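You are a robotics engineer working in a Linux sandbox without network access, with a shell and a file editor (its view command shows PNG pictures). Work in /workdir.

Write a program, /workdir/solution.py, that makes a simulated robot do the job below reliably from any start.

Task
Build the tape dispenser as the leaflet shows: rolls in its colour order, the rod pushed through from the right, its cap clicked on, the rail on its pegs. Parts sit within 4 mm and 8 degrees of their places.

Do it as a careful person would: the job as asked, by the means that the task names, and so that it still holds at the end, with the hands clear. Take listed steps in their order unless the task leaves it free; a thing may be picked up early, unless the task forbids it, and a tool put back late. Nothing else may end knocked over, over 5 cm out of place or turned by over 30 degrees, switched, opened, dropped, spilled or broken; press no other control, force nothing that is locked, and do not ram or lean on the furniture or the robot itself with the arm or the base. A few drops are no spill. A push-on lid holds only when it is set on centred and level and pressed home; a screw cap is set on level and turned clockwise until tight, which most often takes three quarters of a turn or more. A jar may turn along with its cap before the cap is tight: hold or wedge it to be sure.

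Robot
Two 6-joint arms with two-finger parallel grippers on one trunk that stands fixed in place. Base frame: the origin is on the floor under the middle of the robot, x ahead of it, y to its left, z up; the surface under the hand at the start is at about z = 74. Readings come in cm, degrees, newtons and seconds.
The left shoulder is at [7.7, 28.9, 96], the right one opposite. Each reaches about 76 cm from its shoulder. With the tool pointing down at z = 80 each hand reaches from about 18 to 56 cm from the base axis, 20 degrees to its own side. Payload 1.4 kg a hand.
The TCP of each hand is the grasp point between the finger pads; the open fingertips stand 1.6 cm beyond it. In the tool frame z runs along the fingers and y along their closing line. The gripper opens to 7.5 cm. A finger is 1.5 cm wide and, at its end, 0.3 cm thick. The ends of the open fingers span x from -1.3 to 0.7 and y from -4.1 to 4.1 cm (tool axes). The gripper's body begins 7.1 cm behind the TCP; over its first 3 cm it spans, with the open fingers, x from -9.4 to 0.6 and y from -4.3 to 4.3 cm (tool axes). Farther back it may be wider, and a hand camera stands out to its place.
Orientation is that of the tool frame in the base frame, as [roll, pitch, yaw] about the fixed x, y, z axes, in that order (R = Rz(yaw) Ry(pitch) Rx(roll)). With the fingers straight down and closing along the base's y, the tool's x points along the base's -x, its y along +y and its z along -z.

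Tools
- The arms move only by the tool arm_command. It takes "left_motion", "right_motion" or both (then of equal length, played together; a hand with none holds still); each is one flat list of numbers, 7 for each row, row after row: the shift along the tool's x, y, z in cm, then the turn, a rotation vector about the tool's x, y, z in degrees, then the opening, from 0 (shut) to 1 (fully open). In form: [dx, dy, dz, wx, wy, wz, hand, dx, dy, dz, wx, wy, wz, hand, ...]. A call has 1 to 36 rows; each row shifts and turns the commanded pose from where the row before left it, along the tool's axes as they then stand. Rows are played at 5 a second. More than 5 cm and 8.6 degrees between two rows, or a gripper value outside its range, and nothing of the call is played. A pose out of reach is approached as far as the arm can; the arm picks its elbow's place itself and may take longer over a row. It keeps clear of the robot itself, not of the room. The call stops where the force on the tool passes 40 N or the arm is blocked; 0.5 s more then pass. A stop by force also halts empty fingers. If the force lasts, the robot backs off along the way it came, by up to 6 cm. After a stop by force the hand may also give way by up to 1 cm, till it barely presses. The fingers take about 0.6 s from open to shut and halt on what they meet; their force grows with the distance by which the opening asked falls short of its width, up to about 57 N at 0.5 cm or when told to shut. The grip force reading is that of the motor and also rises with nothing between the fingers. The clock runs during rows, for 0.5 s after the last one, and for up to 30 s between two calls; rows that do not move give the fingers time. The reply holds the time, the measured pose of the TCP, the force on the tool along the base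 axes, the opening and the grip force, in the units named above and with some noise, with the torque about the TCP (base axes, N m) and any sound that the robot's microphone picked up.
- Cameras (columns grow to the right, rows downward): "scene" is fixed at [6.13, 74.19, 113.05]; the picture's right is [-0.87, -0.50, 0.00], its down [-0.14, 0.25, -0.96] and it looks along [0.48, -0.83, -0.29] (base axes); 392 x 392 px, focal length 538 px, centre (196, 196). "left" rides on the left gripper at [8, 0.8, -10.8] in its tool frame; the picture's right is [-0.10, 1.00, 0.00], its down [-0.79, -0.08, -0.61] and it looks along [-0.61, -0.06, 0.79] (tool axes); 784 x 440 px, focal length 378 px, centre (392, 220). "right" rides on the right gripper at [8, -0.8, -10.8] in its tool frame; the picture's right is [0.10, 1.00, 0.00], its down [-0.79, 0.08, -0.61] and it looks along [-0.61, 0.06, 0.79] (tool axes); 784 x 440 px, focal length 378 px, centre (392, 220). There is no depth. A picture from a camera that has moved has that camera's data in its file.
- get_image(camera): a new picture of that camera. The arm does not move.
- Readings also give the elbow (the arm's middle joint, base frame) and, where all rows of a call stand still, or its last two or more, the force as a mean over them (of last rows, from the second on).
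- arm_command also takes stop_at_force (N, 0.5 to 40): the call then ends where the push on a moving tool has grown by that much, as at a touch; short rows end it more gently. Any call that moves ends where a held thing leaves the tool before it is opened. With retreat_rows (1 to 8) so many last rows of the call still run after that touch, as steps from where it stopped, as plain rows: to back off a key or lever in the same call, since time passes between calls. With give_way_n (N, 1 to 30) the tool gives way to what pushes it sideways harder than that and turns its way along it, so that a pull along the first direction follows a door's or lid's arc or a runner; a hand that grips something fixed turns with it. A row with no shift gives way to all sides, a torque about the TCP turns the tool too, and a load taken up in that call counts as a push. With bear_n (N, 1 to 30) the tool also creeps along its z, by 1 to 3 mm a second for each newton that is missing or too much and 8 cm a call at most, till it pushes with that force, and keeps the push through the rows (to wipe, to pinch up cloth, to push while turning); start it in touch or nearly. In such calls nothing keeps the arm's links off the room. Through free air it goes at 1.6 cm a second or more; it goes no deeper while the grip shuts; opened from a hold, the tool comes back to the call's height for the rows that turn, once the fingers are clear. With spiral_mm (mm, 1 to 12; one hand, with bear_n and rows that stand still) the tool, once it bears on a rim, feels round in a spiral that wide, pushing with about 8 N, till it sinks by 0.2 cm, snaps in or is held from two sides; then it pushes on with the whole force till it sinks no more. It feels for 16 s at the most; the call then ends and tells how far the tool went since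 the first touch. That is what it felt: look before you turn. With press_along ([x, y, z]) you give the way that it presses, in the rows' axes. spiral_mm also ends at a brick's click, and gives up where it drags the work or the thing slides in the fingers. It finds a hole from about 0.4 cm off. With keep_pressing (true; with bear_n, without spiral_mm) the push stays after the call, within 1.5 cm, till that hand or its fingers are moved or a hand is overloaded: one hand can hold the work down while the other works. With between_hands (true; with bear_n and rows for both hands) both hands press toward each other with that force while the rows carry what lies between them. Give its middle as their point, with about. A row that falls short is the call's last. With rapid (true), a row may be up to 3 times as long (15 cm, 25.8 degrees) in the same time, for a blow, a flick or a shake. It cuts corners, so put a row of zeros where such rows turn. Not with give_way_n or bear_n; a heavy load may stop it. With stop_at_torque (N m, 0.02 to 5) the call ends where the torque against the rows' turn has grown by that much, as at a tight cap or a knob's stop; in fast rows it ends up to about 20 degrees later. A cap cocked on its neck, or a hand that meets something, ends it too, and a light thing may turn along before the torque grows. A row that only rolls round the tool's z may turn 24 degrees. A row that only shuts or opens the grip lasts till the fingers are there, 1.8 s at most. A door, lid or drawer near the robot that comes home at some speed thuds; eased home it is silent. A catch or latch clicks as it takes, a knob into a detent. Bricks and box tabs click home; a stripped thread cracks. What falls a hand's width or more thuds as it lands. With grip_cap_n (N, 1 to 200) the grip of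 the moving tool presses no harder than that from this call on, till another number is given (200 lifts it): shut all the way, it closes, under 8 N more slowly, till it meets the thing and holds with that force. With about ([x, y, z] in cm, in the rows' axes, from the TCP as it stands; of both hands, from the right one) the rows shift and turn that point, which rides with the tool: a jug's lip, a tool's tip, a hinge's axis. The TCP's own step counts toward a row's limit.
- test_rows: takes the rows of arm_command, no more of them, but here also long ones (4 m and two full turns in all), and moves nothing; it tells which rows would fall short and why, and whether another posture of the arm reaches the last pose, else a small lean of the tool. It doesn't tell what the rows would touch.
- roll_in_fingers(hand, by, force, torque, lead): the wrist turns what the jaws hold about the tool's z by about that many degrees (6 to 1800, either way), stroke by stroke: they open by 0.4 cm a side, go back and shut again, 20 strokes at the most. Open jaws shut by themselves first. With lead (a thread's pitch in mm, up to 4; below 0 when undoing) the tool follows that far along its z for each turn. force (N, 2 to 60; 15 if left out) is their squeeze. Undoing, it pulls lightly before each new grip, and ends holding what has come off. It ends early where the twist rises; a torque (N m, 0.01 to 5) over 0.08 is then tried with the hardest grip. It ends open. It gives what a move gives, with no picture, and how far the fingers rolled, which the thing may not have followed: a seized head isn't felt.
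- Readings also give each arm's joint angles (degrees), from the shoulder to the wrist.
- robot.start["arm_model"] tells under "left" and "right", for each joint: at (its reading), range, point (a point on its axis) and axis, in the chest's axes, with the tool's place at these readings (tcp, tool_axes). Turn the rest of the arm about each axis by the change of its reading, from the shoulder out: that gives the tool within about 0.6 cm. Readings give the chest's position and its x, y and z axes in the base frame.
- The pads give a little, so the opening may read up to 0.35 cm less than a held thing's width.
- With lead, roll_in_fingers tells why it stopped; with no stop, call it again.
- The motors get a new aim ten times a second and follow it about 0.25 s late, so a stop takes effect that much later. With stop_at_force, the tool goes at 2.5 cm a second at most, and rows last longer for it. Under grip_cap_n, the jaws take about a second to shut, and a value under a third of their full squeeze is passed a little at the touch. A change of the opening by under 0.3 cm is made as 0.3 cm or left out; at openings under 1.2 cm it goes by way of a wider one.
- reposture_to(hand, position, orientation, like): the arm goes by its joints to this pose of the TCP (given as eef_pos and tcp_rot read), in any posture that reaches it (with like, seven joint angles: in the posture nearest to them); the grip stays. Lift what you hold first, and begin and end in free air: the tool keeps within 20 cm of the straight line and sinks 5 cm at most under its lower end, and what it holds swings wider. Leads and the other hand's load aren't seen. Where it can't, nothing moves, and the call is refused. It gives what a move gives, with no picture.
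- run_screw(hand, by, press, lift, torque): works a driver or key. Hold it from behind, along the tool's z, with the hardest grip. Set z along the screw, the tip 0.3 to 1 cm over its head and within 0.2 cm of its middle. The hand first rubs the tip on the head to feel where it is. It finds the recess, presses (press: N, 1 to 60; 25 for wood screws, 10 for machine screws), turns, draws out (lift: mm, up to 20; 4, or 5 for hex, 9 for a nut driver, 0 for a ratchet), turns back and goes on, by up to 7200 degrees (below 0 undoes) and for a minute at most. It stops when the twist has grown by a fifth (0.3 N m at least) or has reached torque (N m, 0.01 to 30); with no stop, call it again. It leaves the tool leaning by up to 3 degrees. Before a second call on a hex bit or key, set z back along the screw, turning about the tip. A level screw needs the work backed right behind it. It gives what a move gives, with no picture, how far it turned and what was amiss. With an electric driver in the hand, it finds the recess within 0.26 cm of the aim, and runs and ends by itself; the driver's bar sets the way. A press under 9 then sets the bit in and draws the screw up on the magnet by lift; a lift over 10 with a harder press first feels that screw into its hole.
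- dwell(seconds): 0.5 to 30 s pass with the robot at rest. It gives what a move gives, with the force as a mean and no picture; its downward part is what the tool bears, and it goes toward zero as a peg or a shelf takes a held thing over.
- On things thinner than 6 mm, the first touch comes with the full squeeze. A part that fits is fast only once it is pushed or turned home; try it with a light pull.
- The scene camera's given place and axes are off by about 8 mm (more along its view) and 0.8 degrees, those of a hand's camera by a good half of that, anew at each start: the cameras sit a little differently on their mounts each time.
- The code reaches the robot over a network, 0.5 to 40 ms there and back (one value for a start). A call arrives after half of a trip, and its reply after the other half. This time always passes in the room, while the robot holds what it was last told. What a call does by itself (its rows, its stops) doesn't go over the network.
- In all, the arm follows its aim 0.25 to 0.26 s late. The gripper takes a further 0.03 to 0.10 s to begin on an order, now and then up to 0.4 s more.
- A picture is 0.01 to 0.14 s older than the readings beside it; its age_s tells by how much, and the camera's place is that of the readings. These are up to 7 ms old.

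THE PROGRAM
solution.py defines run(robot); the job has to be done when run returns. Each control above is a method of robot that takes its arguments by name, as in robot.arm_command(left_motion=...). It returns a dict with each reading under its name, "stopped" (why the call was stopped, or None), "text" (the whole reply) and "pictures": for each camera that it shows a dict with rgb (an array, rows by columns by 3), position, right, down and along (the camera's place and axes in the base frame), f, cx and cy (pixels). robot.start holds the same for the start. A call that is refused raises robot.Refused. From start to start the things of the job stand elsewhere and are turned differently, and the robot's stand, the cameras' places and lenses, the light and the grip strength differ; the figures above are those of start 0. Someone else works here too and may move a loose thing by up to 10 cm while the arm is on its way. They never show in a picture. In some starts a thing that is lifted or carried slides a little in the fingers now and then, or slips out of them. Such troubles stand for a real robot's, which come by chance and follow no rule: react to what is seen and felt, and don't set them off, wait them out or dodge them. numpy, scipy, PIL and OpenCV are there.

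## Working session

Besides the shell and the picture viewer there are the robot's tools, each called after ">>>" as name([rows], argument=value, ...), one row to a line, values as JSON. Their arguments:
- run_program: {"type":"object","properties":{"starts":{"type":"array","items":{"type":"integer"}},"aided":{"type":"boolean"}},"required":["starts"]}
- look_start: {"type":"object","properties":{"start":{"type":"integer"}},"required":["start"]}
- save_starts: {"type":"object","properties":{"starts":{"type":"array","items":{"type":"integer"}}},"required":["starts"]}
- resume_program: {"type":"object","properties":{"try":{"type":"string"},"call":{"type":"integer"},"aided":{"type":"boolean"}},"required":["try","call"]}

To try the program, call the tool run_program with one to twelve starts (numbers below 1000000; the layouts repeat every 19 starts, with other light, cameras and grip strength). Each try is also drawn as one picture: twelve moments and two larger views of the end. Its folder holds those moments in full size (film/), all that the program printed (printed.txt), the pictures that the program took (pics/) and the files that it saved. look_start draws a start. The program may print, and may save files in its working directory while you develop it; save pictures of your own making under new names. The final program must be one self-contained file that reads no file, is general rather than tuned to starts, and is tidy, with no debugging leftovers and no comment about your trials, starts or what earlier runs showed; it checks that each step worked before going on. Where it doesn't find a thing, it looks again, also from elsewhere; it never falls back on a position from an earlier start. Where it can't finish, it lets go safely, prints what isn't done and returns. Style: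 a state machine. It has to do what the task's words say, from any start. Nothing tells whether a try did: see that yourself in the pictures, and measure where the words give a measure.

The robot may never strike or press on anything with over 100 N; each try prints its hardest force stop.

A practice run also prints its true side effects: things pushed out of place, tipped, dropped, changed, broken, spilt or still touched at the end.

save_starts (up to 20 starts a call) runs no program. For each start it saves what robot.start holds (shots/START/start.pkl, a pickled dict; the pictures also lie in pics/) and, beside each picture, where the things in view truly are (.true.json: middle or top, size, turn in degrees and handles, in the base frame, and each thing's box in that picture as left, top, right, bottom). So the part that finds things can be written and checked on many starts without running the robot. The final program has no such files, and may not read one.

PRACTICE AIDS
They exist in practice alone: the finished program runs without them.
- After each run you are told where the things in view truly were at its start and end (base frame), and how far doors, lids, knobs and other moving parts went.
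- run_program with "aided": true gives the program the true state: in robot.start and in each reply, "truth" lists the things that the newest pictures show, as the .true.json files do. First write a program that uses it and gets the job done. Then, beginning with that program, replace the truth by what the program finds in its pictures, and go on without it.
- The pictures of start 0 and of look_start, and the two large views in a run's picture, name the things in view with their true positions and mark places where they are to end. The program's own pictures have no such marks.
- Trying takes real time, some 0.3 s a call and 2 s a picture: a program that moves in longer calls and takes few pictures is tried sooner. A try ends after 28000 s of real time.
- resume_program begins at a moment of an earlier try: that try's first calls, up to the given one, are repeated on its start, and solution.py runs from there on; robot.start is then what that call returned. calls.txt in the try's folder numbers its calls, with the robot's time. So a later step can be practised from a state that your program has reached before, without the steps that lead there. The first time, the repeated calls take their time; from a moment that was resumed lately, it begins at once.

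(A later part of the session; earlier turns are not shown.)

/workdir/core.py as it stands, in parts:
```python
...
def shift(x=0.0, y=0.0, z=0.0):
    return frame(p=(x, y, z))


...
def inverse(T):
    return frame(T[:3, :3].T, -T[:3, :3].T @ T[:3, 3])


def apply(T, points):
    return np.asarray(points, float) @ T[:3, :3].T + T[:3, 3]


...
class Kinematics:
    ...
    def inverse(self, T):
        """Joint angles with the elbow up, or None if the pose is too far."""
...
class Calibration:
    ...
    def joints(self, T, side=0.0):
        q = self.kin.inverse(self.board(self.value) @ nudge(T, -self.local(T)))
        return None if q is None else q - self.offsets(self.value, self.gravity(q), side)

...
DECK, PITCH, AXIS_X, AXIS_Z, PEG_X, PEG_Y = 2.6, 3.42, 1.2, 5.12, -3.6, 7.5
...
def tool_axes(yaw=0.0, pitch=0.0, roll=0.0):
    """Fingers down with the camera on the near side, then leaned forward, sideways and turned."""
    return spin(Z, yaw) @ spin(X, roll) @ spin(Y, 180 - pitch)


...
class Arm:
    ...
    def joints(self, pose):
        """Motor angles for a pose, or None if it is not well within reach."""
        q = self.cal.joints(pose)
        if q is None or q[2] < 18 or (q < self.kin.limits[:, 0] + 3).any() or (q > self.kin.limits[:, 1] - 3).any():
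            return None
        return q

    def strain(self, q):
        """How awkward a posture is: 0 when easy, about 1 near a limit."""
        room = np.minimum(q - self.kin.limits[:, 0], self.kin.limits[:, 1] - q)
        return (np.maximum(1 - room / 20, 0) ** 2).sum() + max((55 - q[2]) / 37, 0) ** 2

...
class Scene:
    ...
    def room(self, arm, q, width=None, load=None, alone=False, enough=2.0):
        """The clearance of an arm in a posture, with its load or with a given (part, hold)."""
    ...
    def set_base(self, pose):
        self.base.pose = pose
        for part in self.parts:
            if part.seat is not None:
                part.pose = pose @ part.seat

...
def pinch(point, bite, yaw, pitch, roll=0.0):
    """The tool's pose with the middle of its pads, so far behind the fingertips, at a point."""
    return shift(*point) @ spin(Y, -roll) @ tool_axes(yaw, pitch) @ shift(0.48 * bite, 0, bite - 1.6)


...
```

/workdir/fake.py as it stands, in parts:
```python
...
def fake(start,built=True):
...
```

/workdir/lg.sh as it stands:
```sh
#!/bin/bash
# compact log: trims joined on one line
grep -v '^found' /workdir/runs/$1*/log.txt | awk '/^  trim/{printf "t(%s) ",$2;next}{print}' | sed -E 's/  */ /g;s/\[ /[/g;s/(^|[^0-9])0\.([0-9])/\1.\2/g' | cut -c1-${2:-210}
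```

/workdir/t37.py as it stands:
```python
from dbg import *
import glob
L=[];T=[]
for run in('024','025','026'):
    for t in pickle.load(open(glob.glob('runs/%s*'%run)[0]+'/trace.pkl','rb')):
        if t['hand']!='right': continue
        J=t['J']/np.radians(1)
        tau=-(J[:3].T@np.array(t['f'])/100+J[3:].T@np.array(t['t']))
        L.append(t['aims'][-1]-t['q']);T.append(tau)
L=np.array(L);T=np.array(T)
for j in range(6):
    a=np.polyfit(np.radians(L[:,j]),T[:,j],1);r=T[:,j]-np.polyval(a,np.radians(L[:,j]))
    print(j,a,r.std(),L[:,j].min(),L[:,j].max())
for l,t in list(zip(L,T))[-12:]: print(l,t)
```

```bash
cd /workdir && ./lg.sh 029 260 | grep -v guided
```

```text
look 0 left True [-.08 -.11 .11] 515.70
first tip -5.10 33.80 80.00 90 div -5.3,.0/2 -2.2,.0/2 1.1,.0/5 4.4,.0/5 7.9,.0/5 11.8,.0/5 base [32.6, 3.0] F [-3.1, -1.2, .2] [.45 .28 -.48 -.71 -.85 .87]
 right .54 [0. -.05 .26 -.87 -1.71 -.31] [-.04 -.79 .06 -.49 .21 -.11]
 left -.11 [-.11 -.17 -.12 -.02 .2 -.23] [-.15 -.03 -.08 .07 .33 .08]
2 tip -4.70 33.70 80.00 90 div -5.0,.0/9 -1.8,.0/4 1.3,.0/0 4.5,.0/4 7.9,.0/5 11.8,.0/5 base [32.6, 3.0] F [1.6, -4.5, 1.1] [.99 -.4 .23 -1.55 -2.58 .6 ]
 right 3.09 [.18 -.15 .2 -1.54 -4.99 -.88] [-.01 -.79 -.01 -.5 .02 0. ]
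 left -.27 [-.21 -.23 -.2 .36 .19 -.44] [-.03 -.03 -.08 -.02 .01 .12]
5 tip -4.70 33.70 80.00 90 div -5.0,.0/9 -1.8,.0/5 1.3,.0/1 4.5,.0/4 7.9,.0/5 11.8,.0/5 base [32.6, 3.0] F [-.8, -4.5, .5] [1.27 -.48 -.07 -1.79 -5.7 .34]
 right 5.68 [.63 -.2 -.09 -1.64 -7.78 -.79] [.07 -.79 -.01 -.35 -.16 .16]
 left -.40 [-.19 -.31 -.12 .2 .38 -.41] [-.09 -.01 -.08 -.03 .25 .06]
8 tip -4.30 33.80 80.00 90 div -4.7,.0/9 -1.5,.0/4 1.6,.0/0 4.9,.0/4 8.2,.0/5 12.1,.0/5 base [32.6, 3.3] F [1.2, -6.2, -1.1] [1.47 -.53 -.35 -1.55 -8.04 .31]
 right 7.29 [1.27 -.13 -.36 -1.75 -8.13 -.22] [.03 -.8 .03 .18 -.17 .11]
 left -.37 [-.15 -.37 -.03 .1 .34 -.37] [-.08 .02 -.1 .07 .26 .06]
11 tip -3.00 33.80 80.10 90 div -4.6,.1/9 -1.5,.0/5 1.7,.0/0 4.9,.0/4 8.2,.0/5 12.2,.0/5 base [32.6, 3.4] F [-1.7, -6.7, -.3] [1.78 -.35 -.65 -1.74 -8.2 .39]
 right 7.42 [1.67 .02 -.4 -2.52 -7.25 .15] [-.02 -.81 .1 .42 .09 .18]
 left -.13 [-.1 -.35 -.06 .07 -.17 -.41] [-.07 .13 -.12 .47 .19 .24]
14 tip -.80 33.70 80.10 90 div -4.5,.1/9 -1.3,.1/5 1.8,.0/1 5.0,.0/4 8.3,.0/5 12.3,.0/5 base [32.6, 3.5] F [-1.6, -7.8, -.1] [1.74 -.01 -.79 -2.51 -7.12 .1 ]
 right 6.43 [1.64 .35 -.8 -2.57 -5.71 .2 ] [-.09 -.81 .06 .28 -.05 -.02]
 left .49 [.05 -.3 -.11 -.11 -.74 -.12] [-.02 .14 -.1 .37 .04 .14]
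17 tip 1.60 33.80 80.00 90 div -4.5,.2/9 -1.3,.0/5 1.9,.0/2 5.0,.0/3 8.3,.0/5 12.3,.0/5 base [32.6, 3.5] F [-4.7, -8.9, .5] [1.5 .07 -1.04 -2.3 -5.61 .42]
 right 5.34 [1.4 .25 -.59 -3.3 -5.07 .25] [-.12 -.79 .13 -.25 .25 -0. ]
 left 1.10 [.12 -.26 -.21 -.24 -1.32 -0. ] [-.05 .11 -.11 .37 .04 0. ]
20 tip 3.30 33.80 80.10 90 div -4.4,.2/10 -1.3,.1/5 2.0,.1/3 5.2,.0/0 8.4,.0/5 12.3,.0/5 base [32.6, 3.5] F [-4.5, -9.2, 1.8] [1.62 .2 -.93 -3.59 -5.52 .69]
 right 5.54 [1.24 .25 -.76 -3.84 -5.32 .03] [-.1 -.8 .06 .11 .14 -.05]
 left 1.60 [.19 -.24 -.25 -.36 -1.81 -.05] [-.03 .08 -.09 .28 .03 .1 ]
23 tip 5.10 33.80 80.10 89 div -4.4,.3/10 -1.2,.2/6 2.1,.2/4 5.3,.0/0 8.4,.0/4 12.3,.0/5 base [32.6, 3.5] F [-3.8, -7.8, -.2] [1.52 -.01 -1.02 -3.97 -5.26 .41]
 right 5.73 [1.31 .07 -.71 -4.81 -5.56 .13] [-.1 -.8 .11 -.13 .09 .19]
 left 1.96 [.26 -.25 -.24 -.54 -2.15 -.08] [-.02 .08 -.07 .28 .03 .09]
26 tip 6.30 33.80 80.20 90 div -4.4,.3/10 -1.3,.2/5 2.1,.2/5 5.4,.2/4 8.6,.0/0 12.3,.0/5 base [32.6, 3.5] F [.3, -7.9, 2.3] [1.53 .06 -1.08 -5.28 -6. .55]
 right 6.80 [1.29 .03 -.9 -5.9 -6.58 -.1 ] [-.13 -.8 .06 -.03 .12 .09]
 left 2.29 [.35 -.25 -.24 -.72 -2.36 -.11] [-.04 .05 -.07 .18 .12 .01]
29 tip 7.90 33.80 80.20 89 div -4.4,.3/10 -1.2,.2/6 2.1,.3/5 5.5,.3/4 8.6,.0/0 12.3,.0/5 base [32.6, 3.5] F [-.1, -6.9, .5] [1.29 -.07 -1.47 -5.39 -6.34 .4 ]
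 right 6.63 [1.4 .05 -1.02 -5.95 -5.83 .08] [-.12 -.79 .14 -.26 .34 0. ]
 left 2.55 [.43 -.26 -.2 -.92 -2.54 -.13] [-.02 .05 -.05 .18 .12 .12]
32 tip 9.20 33.80 80.20 90 div -4.4,.3/10 -1.2,.1/6 2.1,.1/6 5.5,.1/4 9.0,.0/6 12.3,.0/5 base [32.6, 3.5] F [-3.2, -11.5, 1.5] [1.98 .27 -1.67 -6.59 -6.17 .82]
 right 8.22 [1.58 -.18 -.89 -8.68 -8.03 -.09] [-.12 -.79 .17 -.26 .26 .17]
 left 2.75 [.47 -.28 -.23 -.91 -2.7 -.37] [-.02 .03 -.07 .08 .08 .21]
35 tip 10.10 33.90 80.30 89 div -4.4,.3/10 -1.2,.3/7 2.2,.3/5 5.5,.3/4 9.1,.4/7 12.4,.0/5 base [32.6, 3.6] F [-2.8, -8.9, 1.5] [1.81 .21 -1.75 -7.95 -7.71 .86]
end tip 11.90 33.80 80.20 89 div -4.6,.1/5 -1.2,.1/5 2.2,.2/6 5.5,.3/5 9.3,.5/11 12.4,.0/6 base [32.6, 3.6] F [-6.9, -11.5, -.2] [1.45 -.22 -1.71 -5.47 -4.87 .84]
== end call 330 t 566.20
```

```bash
cd /workdir && sed -i "s/for run in('024','025','026')/for run in('024','025','026','027','028','029')/; s/^for l,t in.*//; s/if t\['hand'\]!='right': continue/if t['hand']!='right' or np.abs(t['aims'][-1]-t['q']).max()>11: continue/" t37.py && python3 t37.py; cat > t39.py <<'E'
from fake import *
for st in range(19):
    J=fake(st);L,R=J.arms;B=J.base.pose;out=[]
    J.rod.seat=shift(AXIS_X,-0.1,AXIS_Z);J.set_base(B)
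    def ok(arm,T,w,wo=()):
        q=arm.joints(T)
        if q is None: return '  --  '
        keep=[(p,p.pose) for p in wo]
        for p in wo: p.pose=None
        r=J.room(arm,q,w,alone=True)
        for p,T in keep: p.pose=T
        return '%.1f/%.1f'%(arm.strain(q),r)
    for pitch,roll in((0,-45),(15,-45),(15,-35)):
        out.append(ok(L,B@shift(AXIS_X,10.3,1.6)@tool_axes(0,pitch,roll)@shift(z=-1.6),0,[J.base]))
    out.append('|')
    for pitch,roll in((45,0),(38,0),(30,0),(45,15),(45,-15)):
        out.append(ok(R,B@shift(AXIS_X,-0.1,AXIS_Z)@pinch((0,-10.0,-0.4),0,90,pitch,roll),3.4,[J.rod]))
    out.append('|')
    for pitch in(45,38):
        out.append(ok(L,B@shift(AXIS_X,9.9,AXIS_Z)@pinch((0,0.3,-0.4),0,-90,pitch),3.4,[J.rod,J.cap]))
    print(st,apply(inverse(L.cal.robot),B[:3,3])[:2],*out)
E
python3 t39.py
```

```text
0 [67.37 -0.04] 0.2624845646314783 -0.6709871107940248 2.213662492681138
1 [ 3.26 -0.27] 0.5203509593588566 -1.591287147433345 0.7084698509010678
2 [97.65  0.01] 0.6535415418975807 -1.980996627100339 0.784391173030528
3 [17.74 -0.03] 0.585329099685101 -8.35784911784565 1.1861065317482087
4 [ 9.5  -0.11] 0.16919066288346243 -9.702540051734907 2.6162915207763575
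5 [ 4.17 -0.05] 0.10569445270194842 -0.8518881277021109 1.5984442382944337
0 [32.  1.] 0.0/1.1 0.0/1.2 0.0/0.9 | 0.0/0.9 0.0/0.4 0.0/-0.1 0.0/0.9 0.0/0.9 | 0.0/1.0 0.0/0.5
1 [32.  1.] 0.0/1.3 0.0/1.2 0.0/0.9 | 0.0/0.9 0.0/0.4 0.0/-0.1 0.0/0.9 0.0/0.9 | 0.0/1.0 0.0/0.5
2 [36.  1.] 0.0/1.3 0.0/1.2 0.0/0.9 | 0.0/0.9 0.0/0.4 0.0/-0.1 0.0/0.9 0.0/0.9 | 0.0/1.0 0.0/0.5
3 [32.  1.] 0.0/1.3 0.0/1.2 0.0/0.9 | 0.0/0.9 0.0/0.4 0.0/-0.1 0.0/0.9 0.0/0.9 | 0.0/1.0 0.0/0.5
4 [28.  1.] 0.0/0.4 0.0/1.0 0.0/0.9 | 0.0/0.9 0.0/0.4 0.0/-0.1 0.0/0.9 0.0/0.9 | 0.0/1.0 0.0/0.5
5 [32.  1.] 0.0/1.3 0.0/1.2 0.0/0.9 | 0.0/0.9 0.0/0.4 0.0/-0.1 0.0/0.9 0.0/0.9 | 0.0/1.0 0.0/0.5
6 [37.  1.] 0.0/1.3 0.0/1.2 0.0/0.9 | 0.0/0.9 0.0/0.4 0.0/-0.1 0.0/0.9 0.0/0.9 | 0.0/1.0 0.0/0.5
7 [31.  1.] 0.0/1.3 0.0/1.2 0.0/0.9 | 0.0/0.9 0.0/0.4 0.0/-0.1 0.0/0.9 0.0/0.9 | 0.0/1.0 0.0/0.5
8 [32.  1.] 0.0/1.3 0.0/1.2 0.0/0.9 | 0.0/0.9 0.0/0.4 0.0/-0.1 0.0/0.9 0.0/0.9 | 0.0/1.0 0.0/0.5
9 [32.  1.] 0.0/1.0 0.0/1.0 0.0/0.9 | 0.0/0.9 0.0/0.4 0.0/-0.1 0.0/0.9 0.0/0.9 | 0.0/1.0 0.0/0.5
10 [32.  1.] 0.0/1.3 0.0/1.2 0.0/0.9 | 0.0/0.9 0.0/0.4 0.0/-0.1 0.0/0.9 0.0/0.9 | 0.0/1.0 0.0/0.5
11 [33.  3.] 0.0/1.3 0.0/1.2 0.0/0.9 | 0.0/0.9 0.0/0.4 0.0/-0.1 0.0/0.9 0.0/0.9 | 0.0/1.0 0.0/0.5
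12 [32.  1.] 0.0/1.3 0.0/1.2 0.0/0.9 | 0.0/0.9 0.0/0.4 0.0/-0.1 0.0/0.9 0.0/0.9 | 0.0/1.0 0.0/0.5
13 [35.  1.] 0.0/1.3 0.0/1.2 0.0/0.9 | 0.0/0.9 0.0/0.4 0.0/-0.1 0.0/0.9 0.0/0.9 | 0.0/1.0 0.0/0.5
14 [30.  0.] 0.0/1.3 0.0/1.2 0.0/0.9 | 0.0/0.9 0.0/0.4 0.0/-0.1 0.0/0.9 0.0/0.9 | 0.0/1.0 0.0/0.5
15 [36.  1.] 0.0/1.3 0.0/1.2 0.0/0.9 | 0.0/0.9 0.0/0.4 0.0/-0.1 0.0/0.9 0.0/0.9 | 0.0/1.0 0.0/0.5
16 [36.  1.] 0.0/1.3 0.0/1.2 0.0/0.9 | 0.0/0.9 0.0/0.4 0.0/-0.1 0.0/0.9 0.0/0.9 | 0.0/1.0 0.0/0.5
17 [32. -1.] 0.0/0.3 0.0/0.3 0.0/0.7 | 0.0/0.9 0.0/0.4 0.0/-0.1 0.0/0.8 0.0/0.9 | 0.0/1.0 0.0/0.5
18 [31.  0.] 0.0/1.3 0.0/1.2 0.0/0.9 | 0.0/0.9 0.0/0.4 0.0/-0.1 0.0/0.9 0.0/0.9 | 0.0/1.0 0.0/0.5
```

```bash
cd /workdir && wc -l src/*.py && cat src/a_head.py src/b_kin.py
```

```text
  184 src/a_head.py
  151 src/b_kin.py
  235 src/c_view.py
  165 src/d_fit.py
  104 src/e_parts.py
  227 src/f_arm.py
   79 src/g_find.py
  157 src/h_scene.py
  207 src/i_hands.py
  168 src/j_job.py
 1677 total
"""Builds the washi tape dispenser from its leaflet with two soft arms.

All lengths are in cm. Work is done in the frame of the blue board: origin in the middle of
its top, x away from the robot, y to the left. The board's printed grid gives the true pose
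of a hand camera in every picture, and the parts are located by fitting their outlines.
"""
import collections
import itertools

import cv2
import numpy as np
from scipy.spatial import ConvexHull

EYE = np.eye(3)
X, Y, Z = EYE


np.set_printoptions(precision=2, suppress=True, linewidth=200)  #dev
LOG, KEEP, TRACE = [], [], []  #dev
def note(*a): LOG.append(" ".join("%.2f" % x if isinstance(x, float) else str(x) for x in a))  #dev
class Trouble(Exception):
    """A step did not work; the state machine looks again and decides what to do."""


# ---------------------------------------------------------------- geometry

def cross(a, b):
    return np.array([a[1] * b[2] - a[2] * b[1], a[2] * b[0] - a[0] * b[2], a[0] * b[1] - a[1] * b[0]])


def unit(v):
    return v / max(np.linalg.norm(v), 1e-12)


def turn(w):
    """Rotation matrix of a rotation vector in radians."""
    return cv2.Rodrigues(np.asarray(w, float))[0]


def rotvec(R):
    w = np.array([R[2, 1] - R[1, 2], R[0, 2] - R[2, 0], R[1, 0] - R[0, 1]]) / 2
    s, c = np.linalg.norm(w), (np.trace(R) - 1) / 2
    if s < 1e-3 and c < 0:
        return cv2.Rodrigues(np.ascontiguousarray(R))[0].ravel()
    return w * (np.arctan2(s, c) / s if s > 1e-9 else 1.0)


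def frame(R=EYE, p=(0, 0, 0)):
    T = np.eye(4)
    T[:3, :3], T[:3, 3] = R, p
    return T


def shift(x=0.0, y=0.0, z=0.0):
    return frame(p=(x, y, z))


def spin(axis, degrees):
    return frame(turn(np.asarray(axis) * np.radians(degrees)))


def flat(x, y, yaw, z=0.0):
    return shift(x, y, z) @ spin(Z, yaw)


def inverse(T):
    return frame(T[:3, :3].T, -T[:3, :3].T @ T[:3, 3])


def apply(T, points):
    return np.asarray(points, float) @ T[:3, :3].T + T[:3, 3]


def difference(A, B):
    """Shift and rotation vector, in the outer axes, that take pose A to pose B."""
    return np.concatenate([B[:3, 3] - A[:3, 3], rotvec(B[:3, :3] @ A[:3, :3].T)])


def nudge(T, d):
    return frame(turn(d[3:]) @ T[:3, :3], T[:3, 3] + d[:3])


def apart(A, B):
    """Distance in cm and angle in degrees between two poses."""
    d = difference(A, B)
    return np.linalg.norm(d[:3]), np.degrees(np.linalg.norm(d[3:]))


def between(A, B, speed):
    """Poses on the straight way from A to B, one for each row of a move at that speed in cm/s."""
    way, (far, angle) = difference(A, B), apart(A, B)
    return [nudge(A, s * way) for s in np.linspace(0, 1, int(max(far * 5 / speed, angle / 4)) + 2)[1:]]


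def yaw_of(T):
    return np.degrees(np.arctan2(-T[0, 1], T[1, 1]))


def wrap(degrees, period=360.0):
    return (degrees + period / 2) % period - period / 2


def angle_about(axis, a, b):
    return np.arctan2(axis @ cross(a, b), a @ b - (a @ axis) * (b @ axis))


def square_up(M):
    u, _, v = np.linalg.svd(np.asarray(M, float))
    return u @ v


def box(x, y, z):
    return np.array(list(itertools.product(x, y, z)), float)


def ring(radius, y, count=24, centre=(0.0, 0.0)):
    """Points of a circle about an axis along y."""
    a = np.arange(count) * 2 * np.pi / count
    return np.c_[centre[0] + radius * np.cos(a), np.full(count, y), centre[1] + radius * np.sin(a)]


def drum(radius, y0, y1, count=24):
    return np.vstack([ring(radius, y0, count), ring(radius, y1, count)])


class Solid:
    """A convex body."""

    def __init__(self, points):
        points = np.asarray(points, float)
        hull = ConvexHull(points)
        self.points = points[hull.vertices]
        self.planes = np.unique(hull.equations.round(5), axis=0)
        self.centre = self.points.mean(0)
        self.radius = np.linalg.norm(self.points - self.centre, axis=1).max()
        edges = [points[hull.simplices[i, k - 1]] - points[hull.simplices[i, k - 2]]
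                 for i, row in enumerate(hull.neighbors) for k, j in enumerate(row)
                 if hull.equations[i, :3] @ hull.equations[j, :3] < 0.9999]
        directions = []
        for edge in map(unit, sorted(edges, key=lambda e: -e @ e)):
            if len(directions) < 6 and all(abs(edge @ d) < 0.999 for d in directions):
                directions.append(edge)
        self.directions = np.array(directions)

    def gap(self, other, pose):
        """Lower bound of the distance to another body at a pose in this one's frame; negative in overlap."""
        R = pose[:3, :3]
        crossed = np.cross(self.directions[:, None], other.directions @ R.T).reshape(-1, 3)
        lengths = np.linalg.norm(crossed, axis=1)
        points = apply(pose, other.points)
        axes = np.vstack([self.planes[:, :3], other.planes[:, :3] @ R.T, unit(points.mean(0) - self.centre),
                          crossed[lengths > 0.05] / lengths[lengths > 0.05, None]])
        mine, theirs = self.points @ axes.T, points @ axes.T
        return max((theirs.min(0) - mine.max(0)).max(), (mine.min(0) - theirs.max(0)).max())

    def blocks(self, eye, points, margin):
        """Which of the sight lines from the eye to the points pass through the body."""
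        height = self.planes[:, :3] @ eye + self.planes[:, 3] - margin
        rate = (points - eye) @ self.planes[:, :3].T
        t = -height / np.where(np.abs(rate) < 1e-9, 1e-9, rate)
        enter = np.where(rate < 0, t, 0).max(1)
        leave = np.where(rate >= 0, t, 1).min(1)
        return enter < leave


def clearance(these, those, enough=3.0):
    """The least distance between two lists of (solid, pose), or `enough` if it is more."""
    if not these or not those:
        return enough
    a, b = (np.array([[*apply(T, s.centre), s.radius] for s, T in group]) for group in (these, those))
    bounds = np.linalg.norm(a[:, None, :3] - b[:, :3], axis=2) - a[:, None, 3] - b[:, 3]
    least = enough
    for i, j in zip(*np.unravel_index(np.argsort(bounds, axis=None), bounds.shape)):
        if bounds[i, j] >= least:
            break
        relative = inverse(these[i][1]) @ those[j][1]
        for one, other, T in ((these[i][0], those[j][0], relative), (those[j][0], these[i][0], inverse(relative))):
            if (one.planes @ np.r_[apply(T, other.centre), 1]).max() - other.radius >= least:
                break
        else:
            least = min(least, these[i][0].gap(those[j][0], relative))
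    return least


# ---------------------------------------------------------------- arm model

JOINTS = [0, 1, 3, 4, 5, 6]


class Kinematics:
    """The arm as its motors know it, in the robot's base frame; angles in degrees."""

    def __init__(self, start, hand):
        model = start["arm_model"][hand]
        chest = frame(square_up(np.array(start["chest axes"]).T), start["chest position"])
        self.at = np.array(model["at"], float)[JOINTS]
        self.limits = np.array(model["range"], float)[JOINTS]
        self.points = apply(chest, model["point"])[JOINTS]
        self.axes = np.array([unit(chest[:3, :3] @ model["axis"][j]) for j in JOINTS])
        self.tool = chest @ frame(square_up(np.array(model["tool_axes"]).T), model["tcp"])
        point, axis = self.points[5], self.axes[5]
        self.wrist = point + axis * ((self.points[4] - point) @ axis)
        self.wrist_in_tool = apply(inverse(self.tool), self.wrist)

    def chain(self, q):
        """The tool's pose and a point and the axis of every joint."""
        R, t, points, axes = EYE, np.zeros(3), [], []
        for point, axis, angle in zip(self.points, self.axes, np.radians(q - self.at)):
            points.append(R @ point + t)
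            axes.append(R @ axis)
            R = R @ turn(axis * angle)
            t = points[-1] - R @ point
        return frame(R, t) @ self.tool, np.array(points), np.array(axes)

    def forward(self, q):
        return self.chain(q)[0]

    def jacobian(self, q):
        """Tool shift (cm) and turn (radians) for each degree of each joint."""
        T, points, axes = self.chain(q)
        return np.radians(np.vstack([np.cross(axes, T[:3, 3] - points).T, axes.T]))

    def inverse(self, T):
        """Joint angles with the elbow up, or None if the pose is too far."""
        p, (up, pitch, _, _, sway, roll) = self.points, self.axes
        wrist = apply(T, self.wrist_in_tool)
        swing = angle_about(up, self.wrist - p[0], wrist - p[0])
        back = turn(-up * swing)
        wrist = p[0] + back @ (wrist - p[0])
        D = back @ T[:3, :3] @ self.tool[:3, :3].T
        side = pitch @ cross(sway, roll)
        lean = (np.arcsin(np.clip(pitch @ D @ roll, -1, 1)) - np.arcsin(pitch @ roll)) * np.sign(side)
        leaned = turn(sway * lean)
        total = angle_about(pitch, leaned @ roll, D @ roll)
        pitched = turn(pitch * total)
        twist = angle_about(roll, sway, (pitched @ leaned).T @ D @ sway)
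        reach = wrist - pitched @ (self.wrist - p[3]) - p[1]
        upper, fore = p[2] - p[1], p[3] - p[2]
        bend = (reach @ reach - upper @ upper - fore @ fore) / (2 * np.linalg.norm(upper) * np.linalg.norm(fore))
        if abs(bend) > 1:
            return None
        rest = angle_about(pitch, upper, fore)
        elbow = np.sign(rest) * np.arccos(bend) - rest
        shoulder = angle_about(pitch, upper + turn(pitch * elbow) @ fore, reach)
        q = self.at + np.degrees([swing, shoulder, elbow, total - shoulder - elbow, lean, twist])
        middle = self.limits.mean(1)
        return middle + wrap(q - middle)


class Calibration:
    """Where the hand truly is for given motor angles, learnt from the camera's fixes on the board.

    Its unknowns are the joints' zero errors, their sag under gravity, their play and the
    board's place. What they leave unexplained at the newest fix is applied near that fix.
    """

    MEAN = np.array([0] * 6 + [0.0, 0.3, 0.4, 0.3, 0.3, 0.0] + [0.18, 0, 0, 0, 0.04, 0.04] + [0] * 4, float)
    SPREAD = np.array([0.7, 1, 2, 2.5, 2.5, 4] + [0.01, 0.3, 0.4, 0.4, 0.4, 0.01] + [0.06, 0.02, 0.02, 0.02, 0.05, 0.05]
                      + [1.5, 1.5, 0.3, 2])
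    NOISE = np.array([0.12, 0.12, 0.1, 0.005, 0.005, 0.004])

    def __init__(self, kinematics, board):
        self.kin = kinematics
        self.value = self.MEAN.copy()
        self.value[18:21] = board
        self.cov = np.diag(self.SPREAD ** 2)
        self.anchor, self.rest = None, np.zeros(6)

    def gravity(self, q):
        T, points, axes = self.kin.chain(q)
        centres = [points[1:3].mean(0), points[2:4].mean(0), points[4], points[5] + 5 * T[:3, 2]]
        torque = np.zeros(6)
        for centre, mass, last in zip(centres, (1.0, 0.8, 0.5, 0.9), (1, 2, 3, 5)):
            arm = centre - points[:last + 1]
            torque[:last + 1] += 0.0981 * mass * (arm[:, 0] * axes[:last + 1, 1] - arm[:, 1] * axes[:last + 1, 0])
        return (torque - [0, 6, 4.7, 0.4, 0, 0]) * [1, 0.2, 1, 1, 1, 1]

    @staticmethod
    def board(value):
        return flat(value[18], value[19], value[21], value[20])

    @property
    def robot(self):
        """The robot's base frame in the board's frame."""
        return inverse(self.board(self.value))

    @staticmethod
    def offsets(value, gravity, side):
        return value[:6] + value[6:12] * gravity - value[12:18] * side

    def modelled(self, q, side, value=None, gravity=None):
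        value = self.value if value is None else value
        gravity = self.gravity(q) if gravity is None else gravity
        return inverse(self.board(value)) @ self.kin.forward(q + self.offsets(value, gravity, side))

    def local(self, T):
        if self.anchor is None:
            return np.zeros(6)
        far, angle = apart(self.anchor, T)
        return self.rest * np.exp(-(far / 20) ** 2 - (angle / 60) ** 2)

    def pose(self, q, side):
        T = self.modelled(q, side)
        return nudge(T, self.local(T))

    def joints(self, T, side=0.0):
        q = self.kin.inverse(self.board(self.value) @ nudge(T, -self.local(T)))
        return None if q is None else q - self.offsets(self.value, self.gravity(q), side)

    def linear(self, q, side):
        gravity = self.gravity(q)
        T = self.modelled(q, side, self.value, gravity)
        steps = np.eye(len(self.value)) * 0.01
        return T, np.array([difference(T, self.modelled(q, side, self.value + s, gravity)) for s in steps]).T / 0.01

    def misfit(self, q, side, poses):
        """Squared Mahalanobis distance of each of these true poses from the expected one."""
        T, H = self.linear(q, side)
        weight = np.linalg.inv(H @ self.cov @ H.T + np.diag((1.5 * self.NOISE) ** 2))
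        errors = np.array([difference(T, P) for P in poses])
        return np.einsum("ni,ij,nj->n", errors, weight, errors)

    def learn(self, q, side, true):
        before = self.value.copy()
        for _ in range(2):
            T, H = self.linear(q, side)
            gain = self.cov @ H.T @ np.linalg.inv(H @ self.cov @ H.T + np.diag(self.NOISE ** 2))
            self.value = before + gain @ (difference(T, true) + H @ (self.value - before))
        self.cov = self.cov - gain @ H @ self.cov
        self.cov = (self.cov + self.cov.T) / 2

    def pin(self, q, side, true):
        self.anchor, self.rest = true, difference(self.modelled(q, side), true)
```

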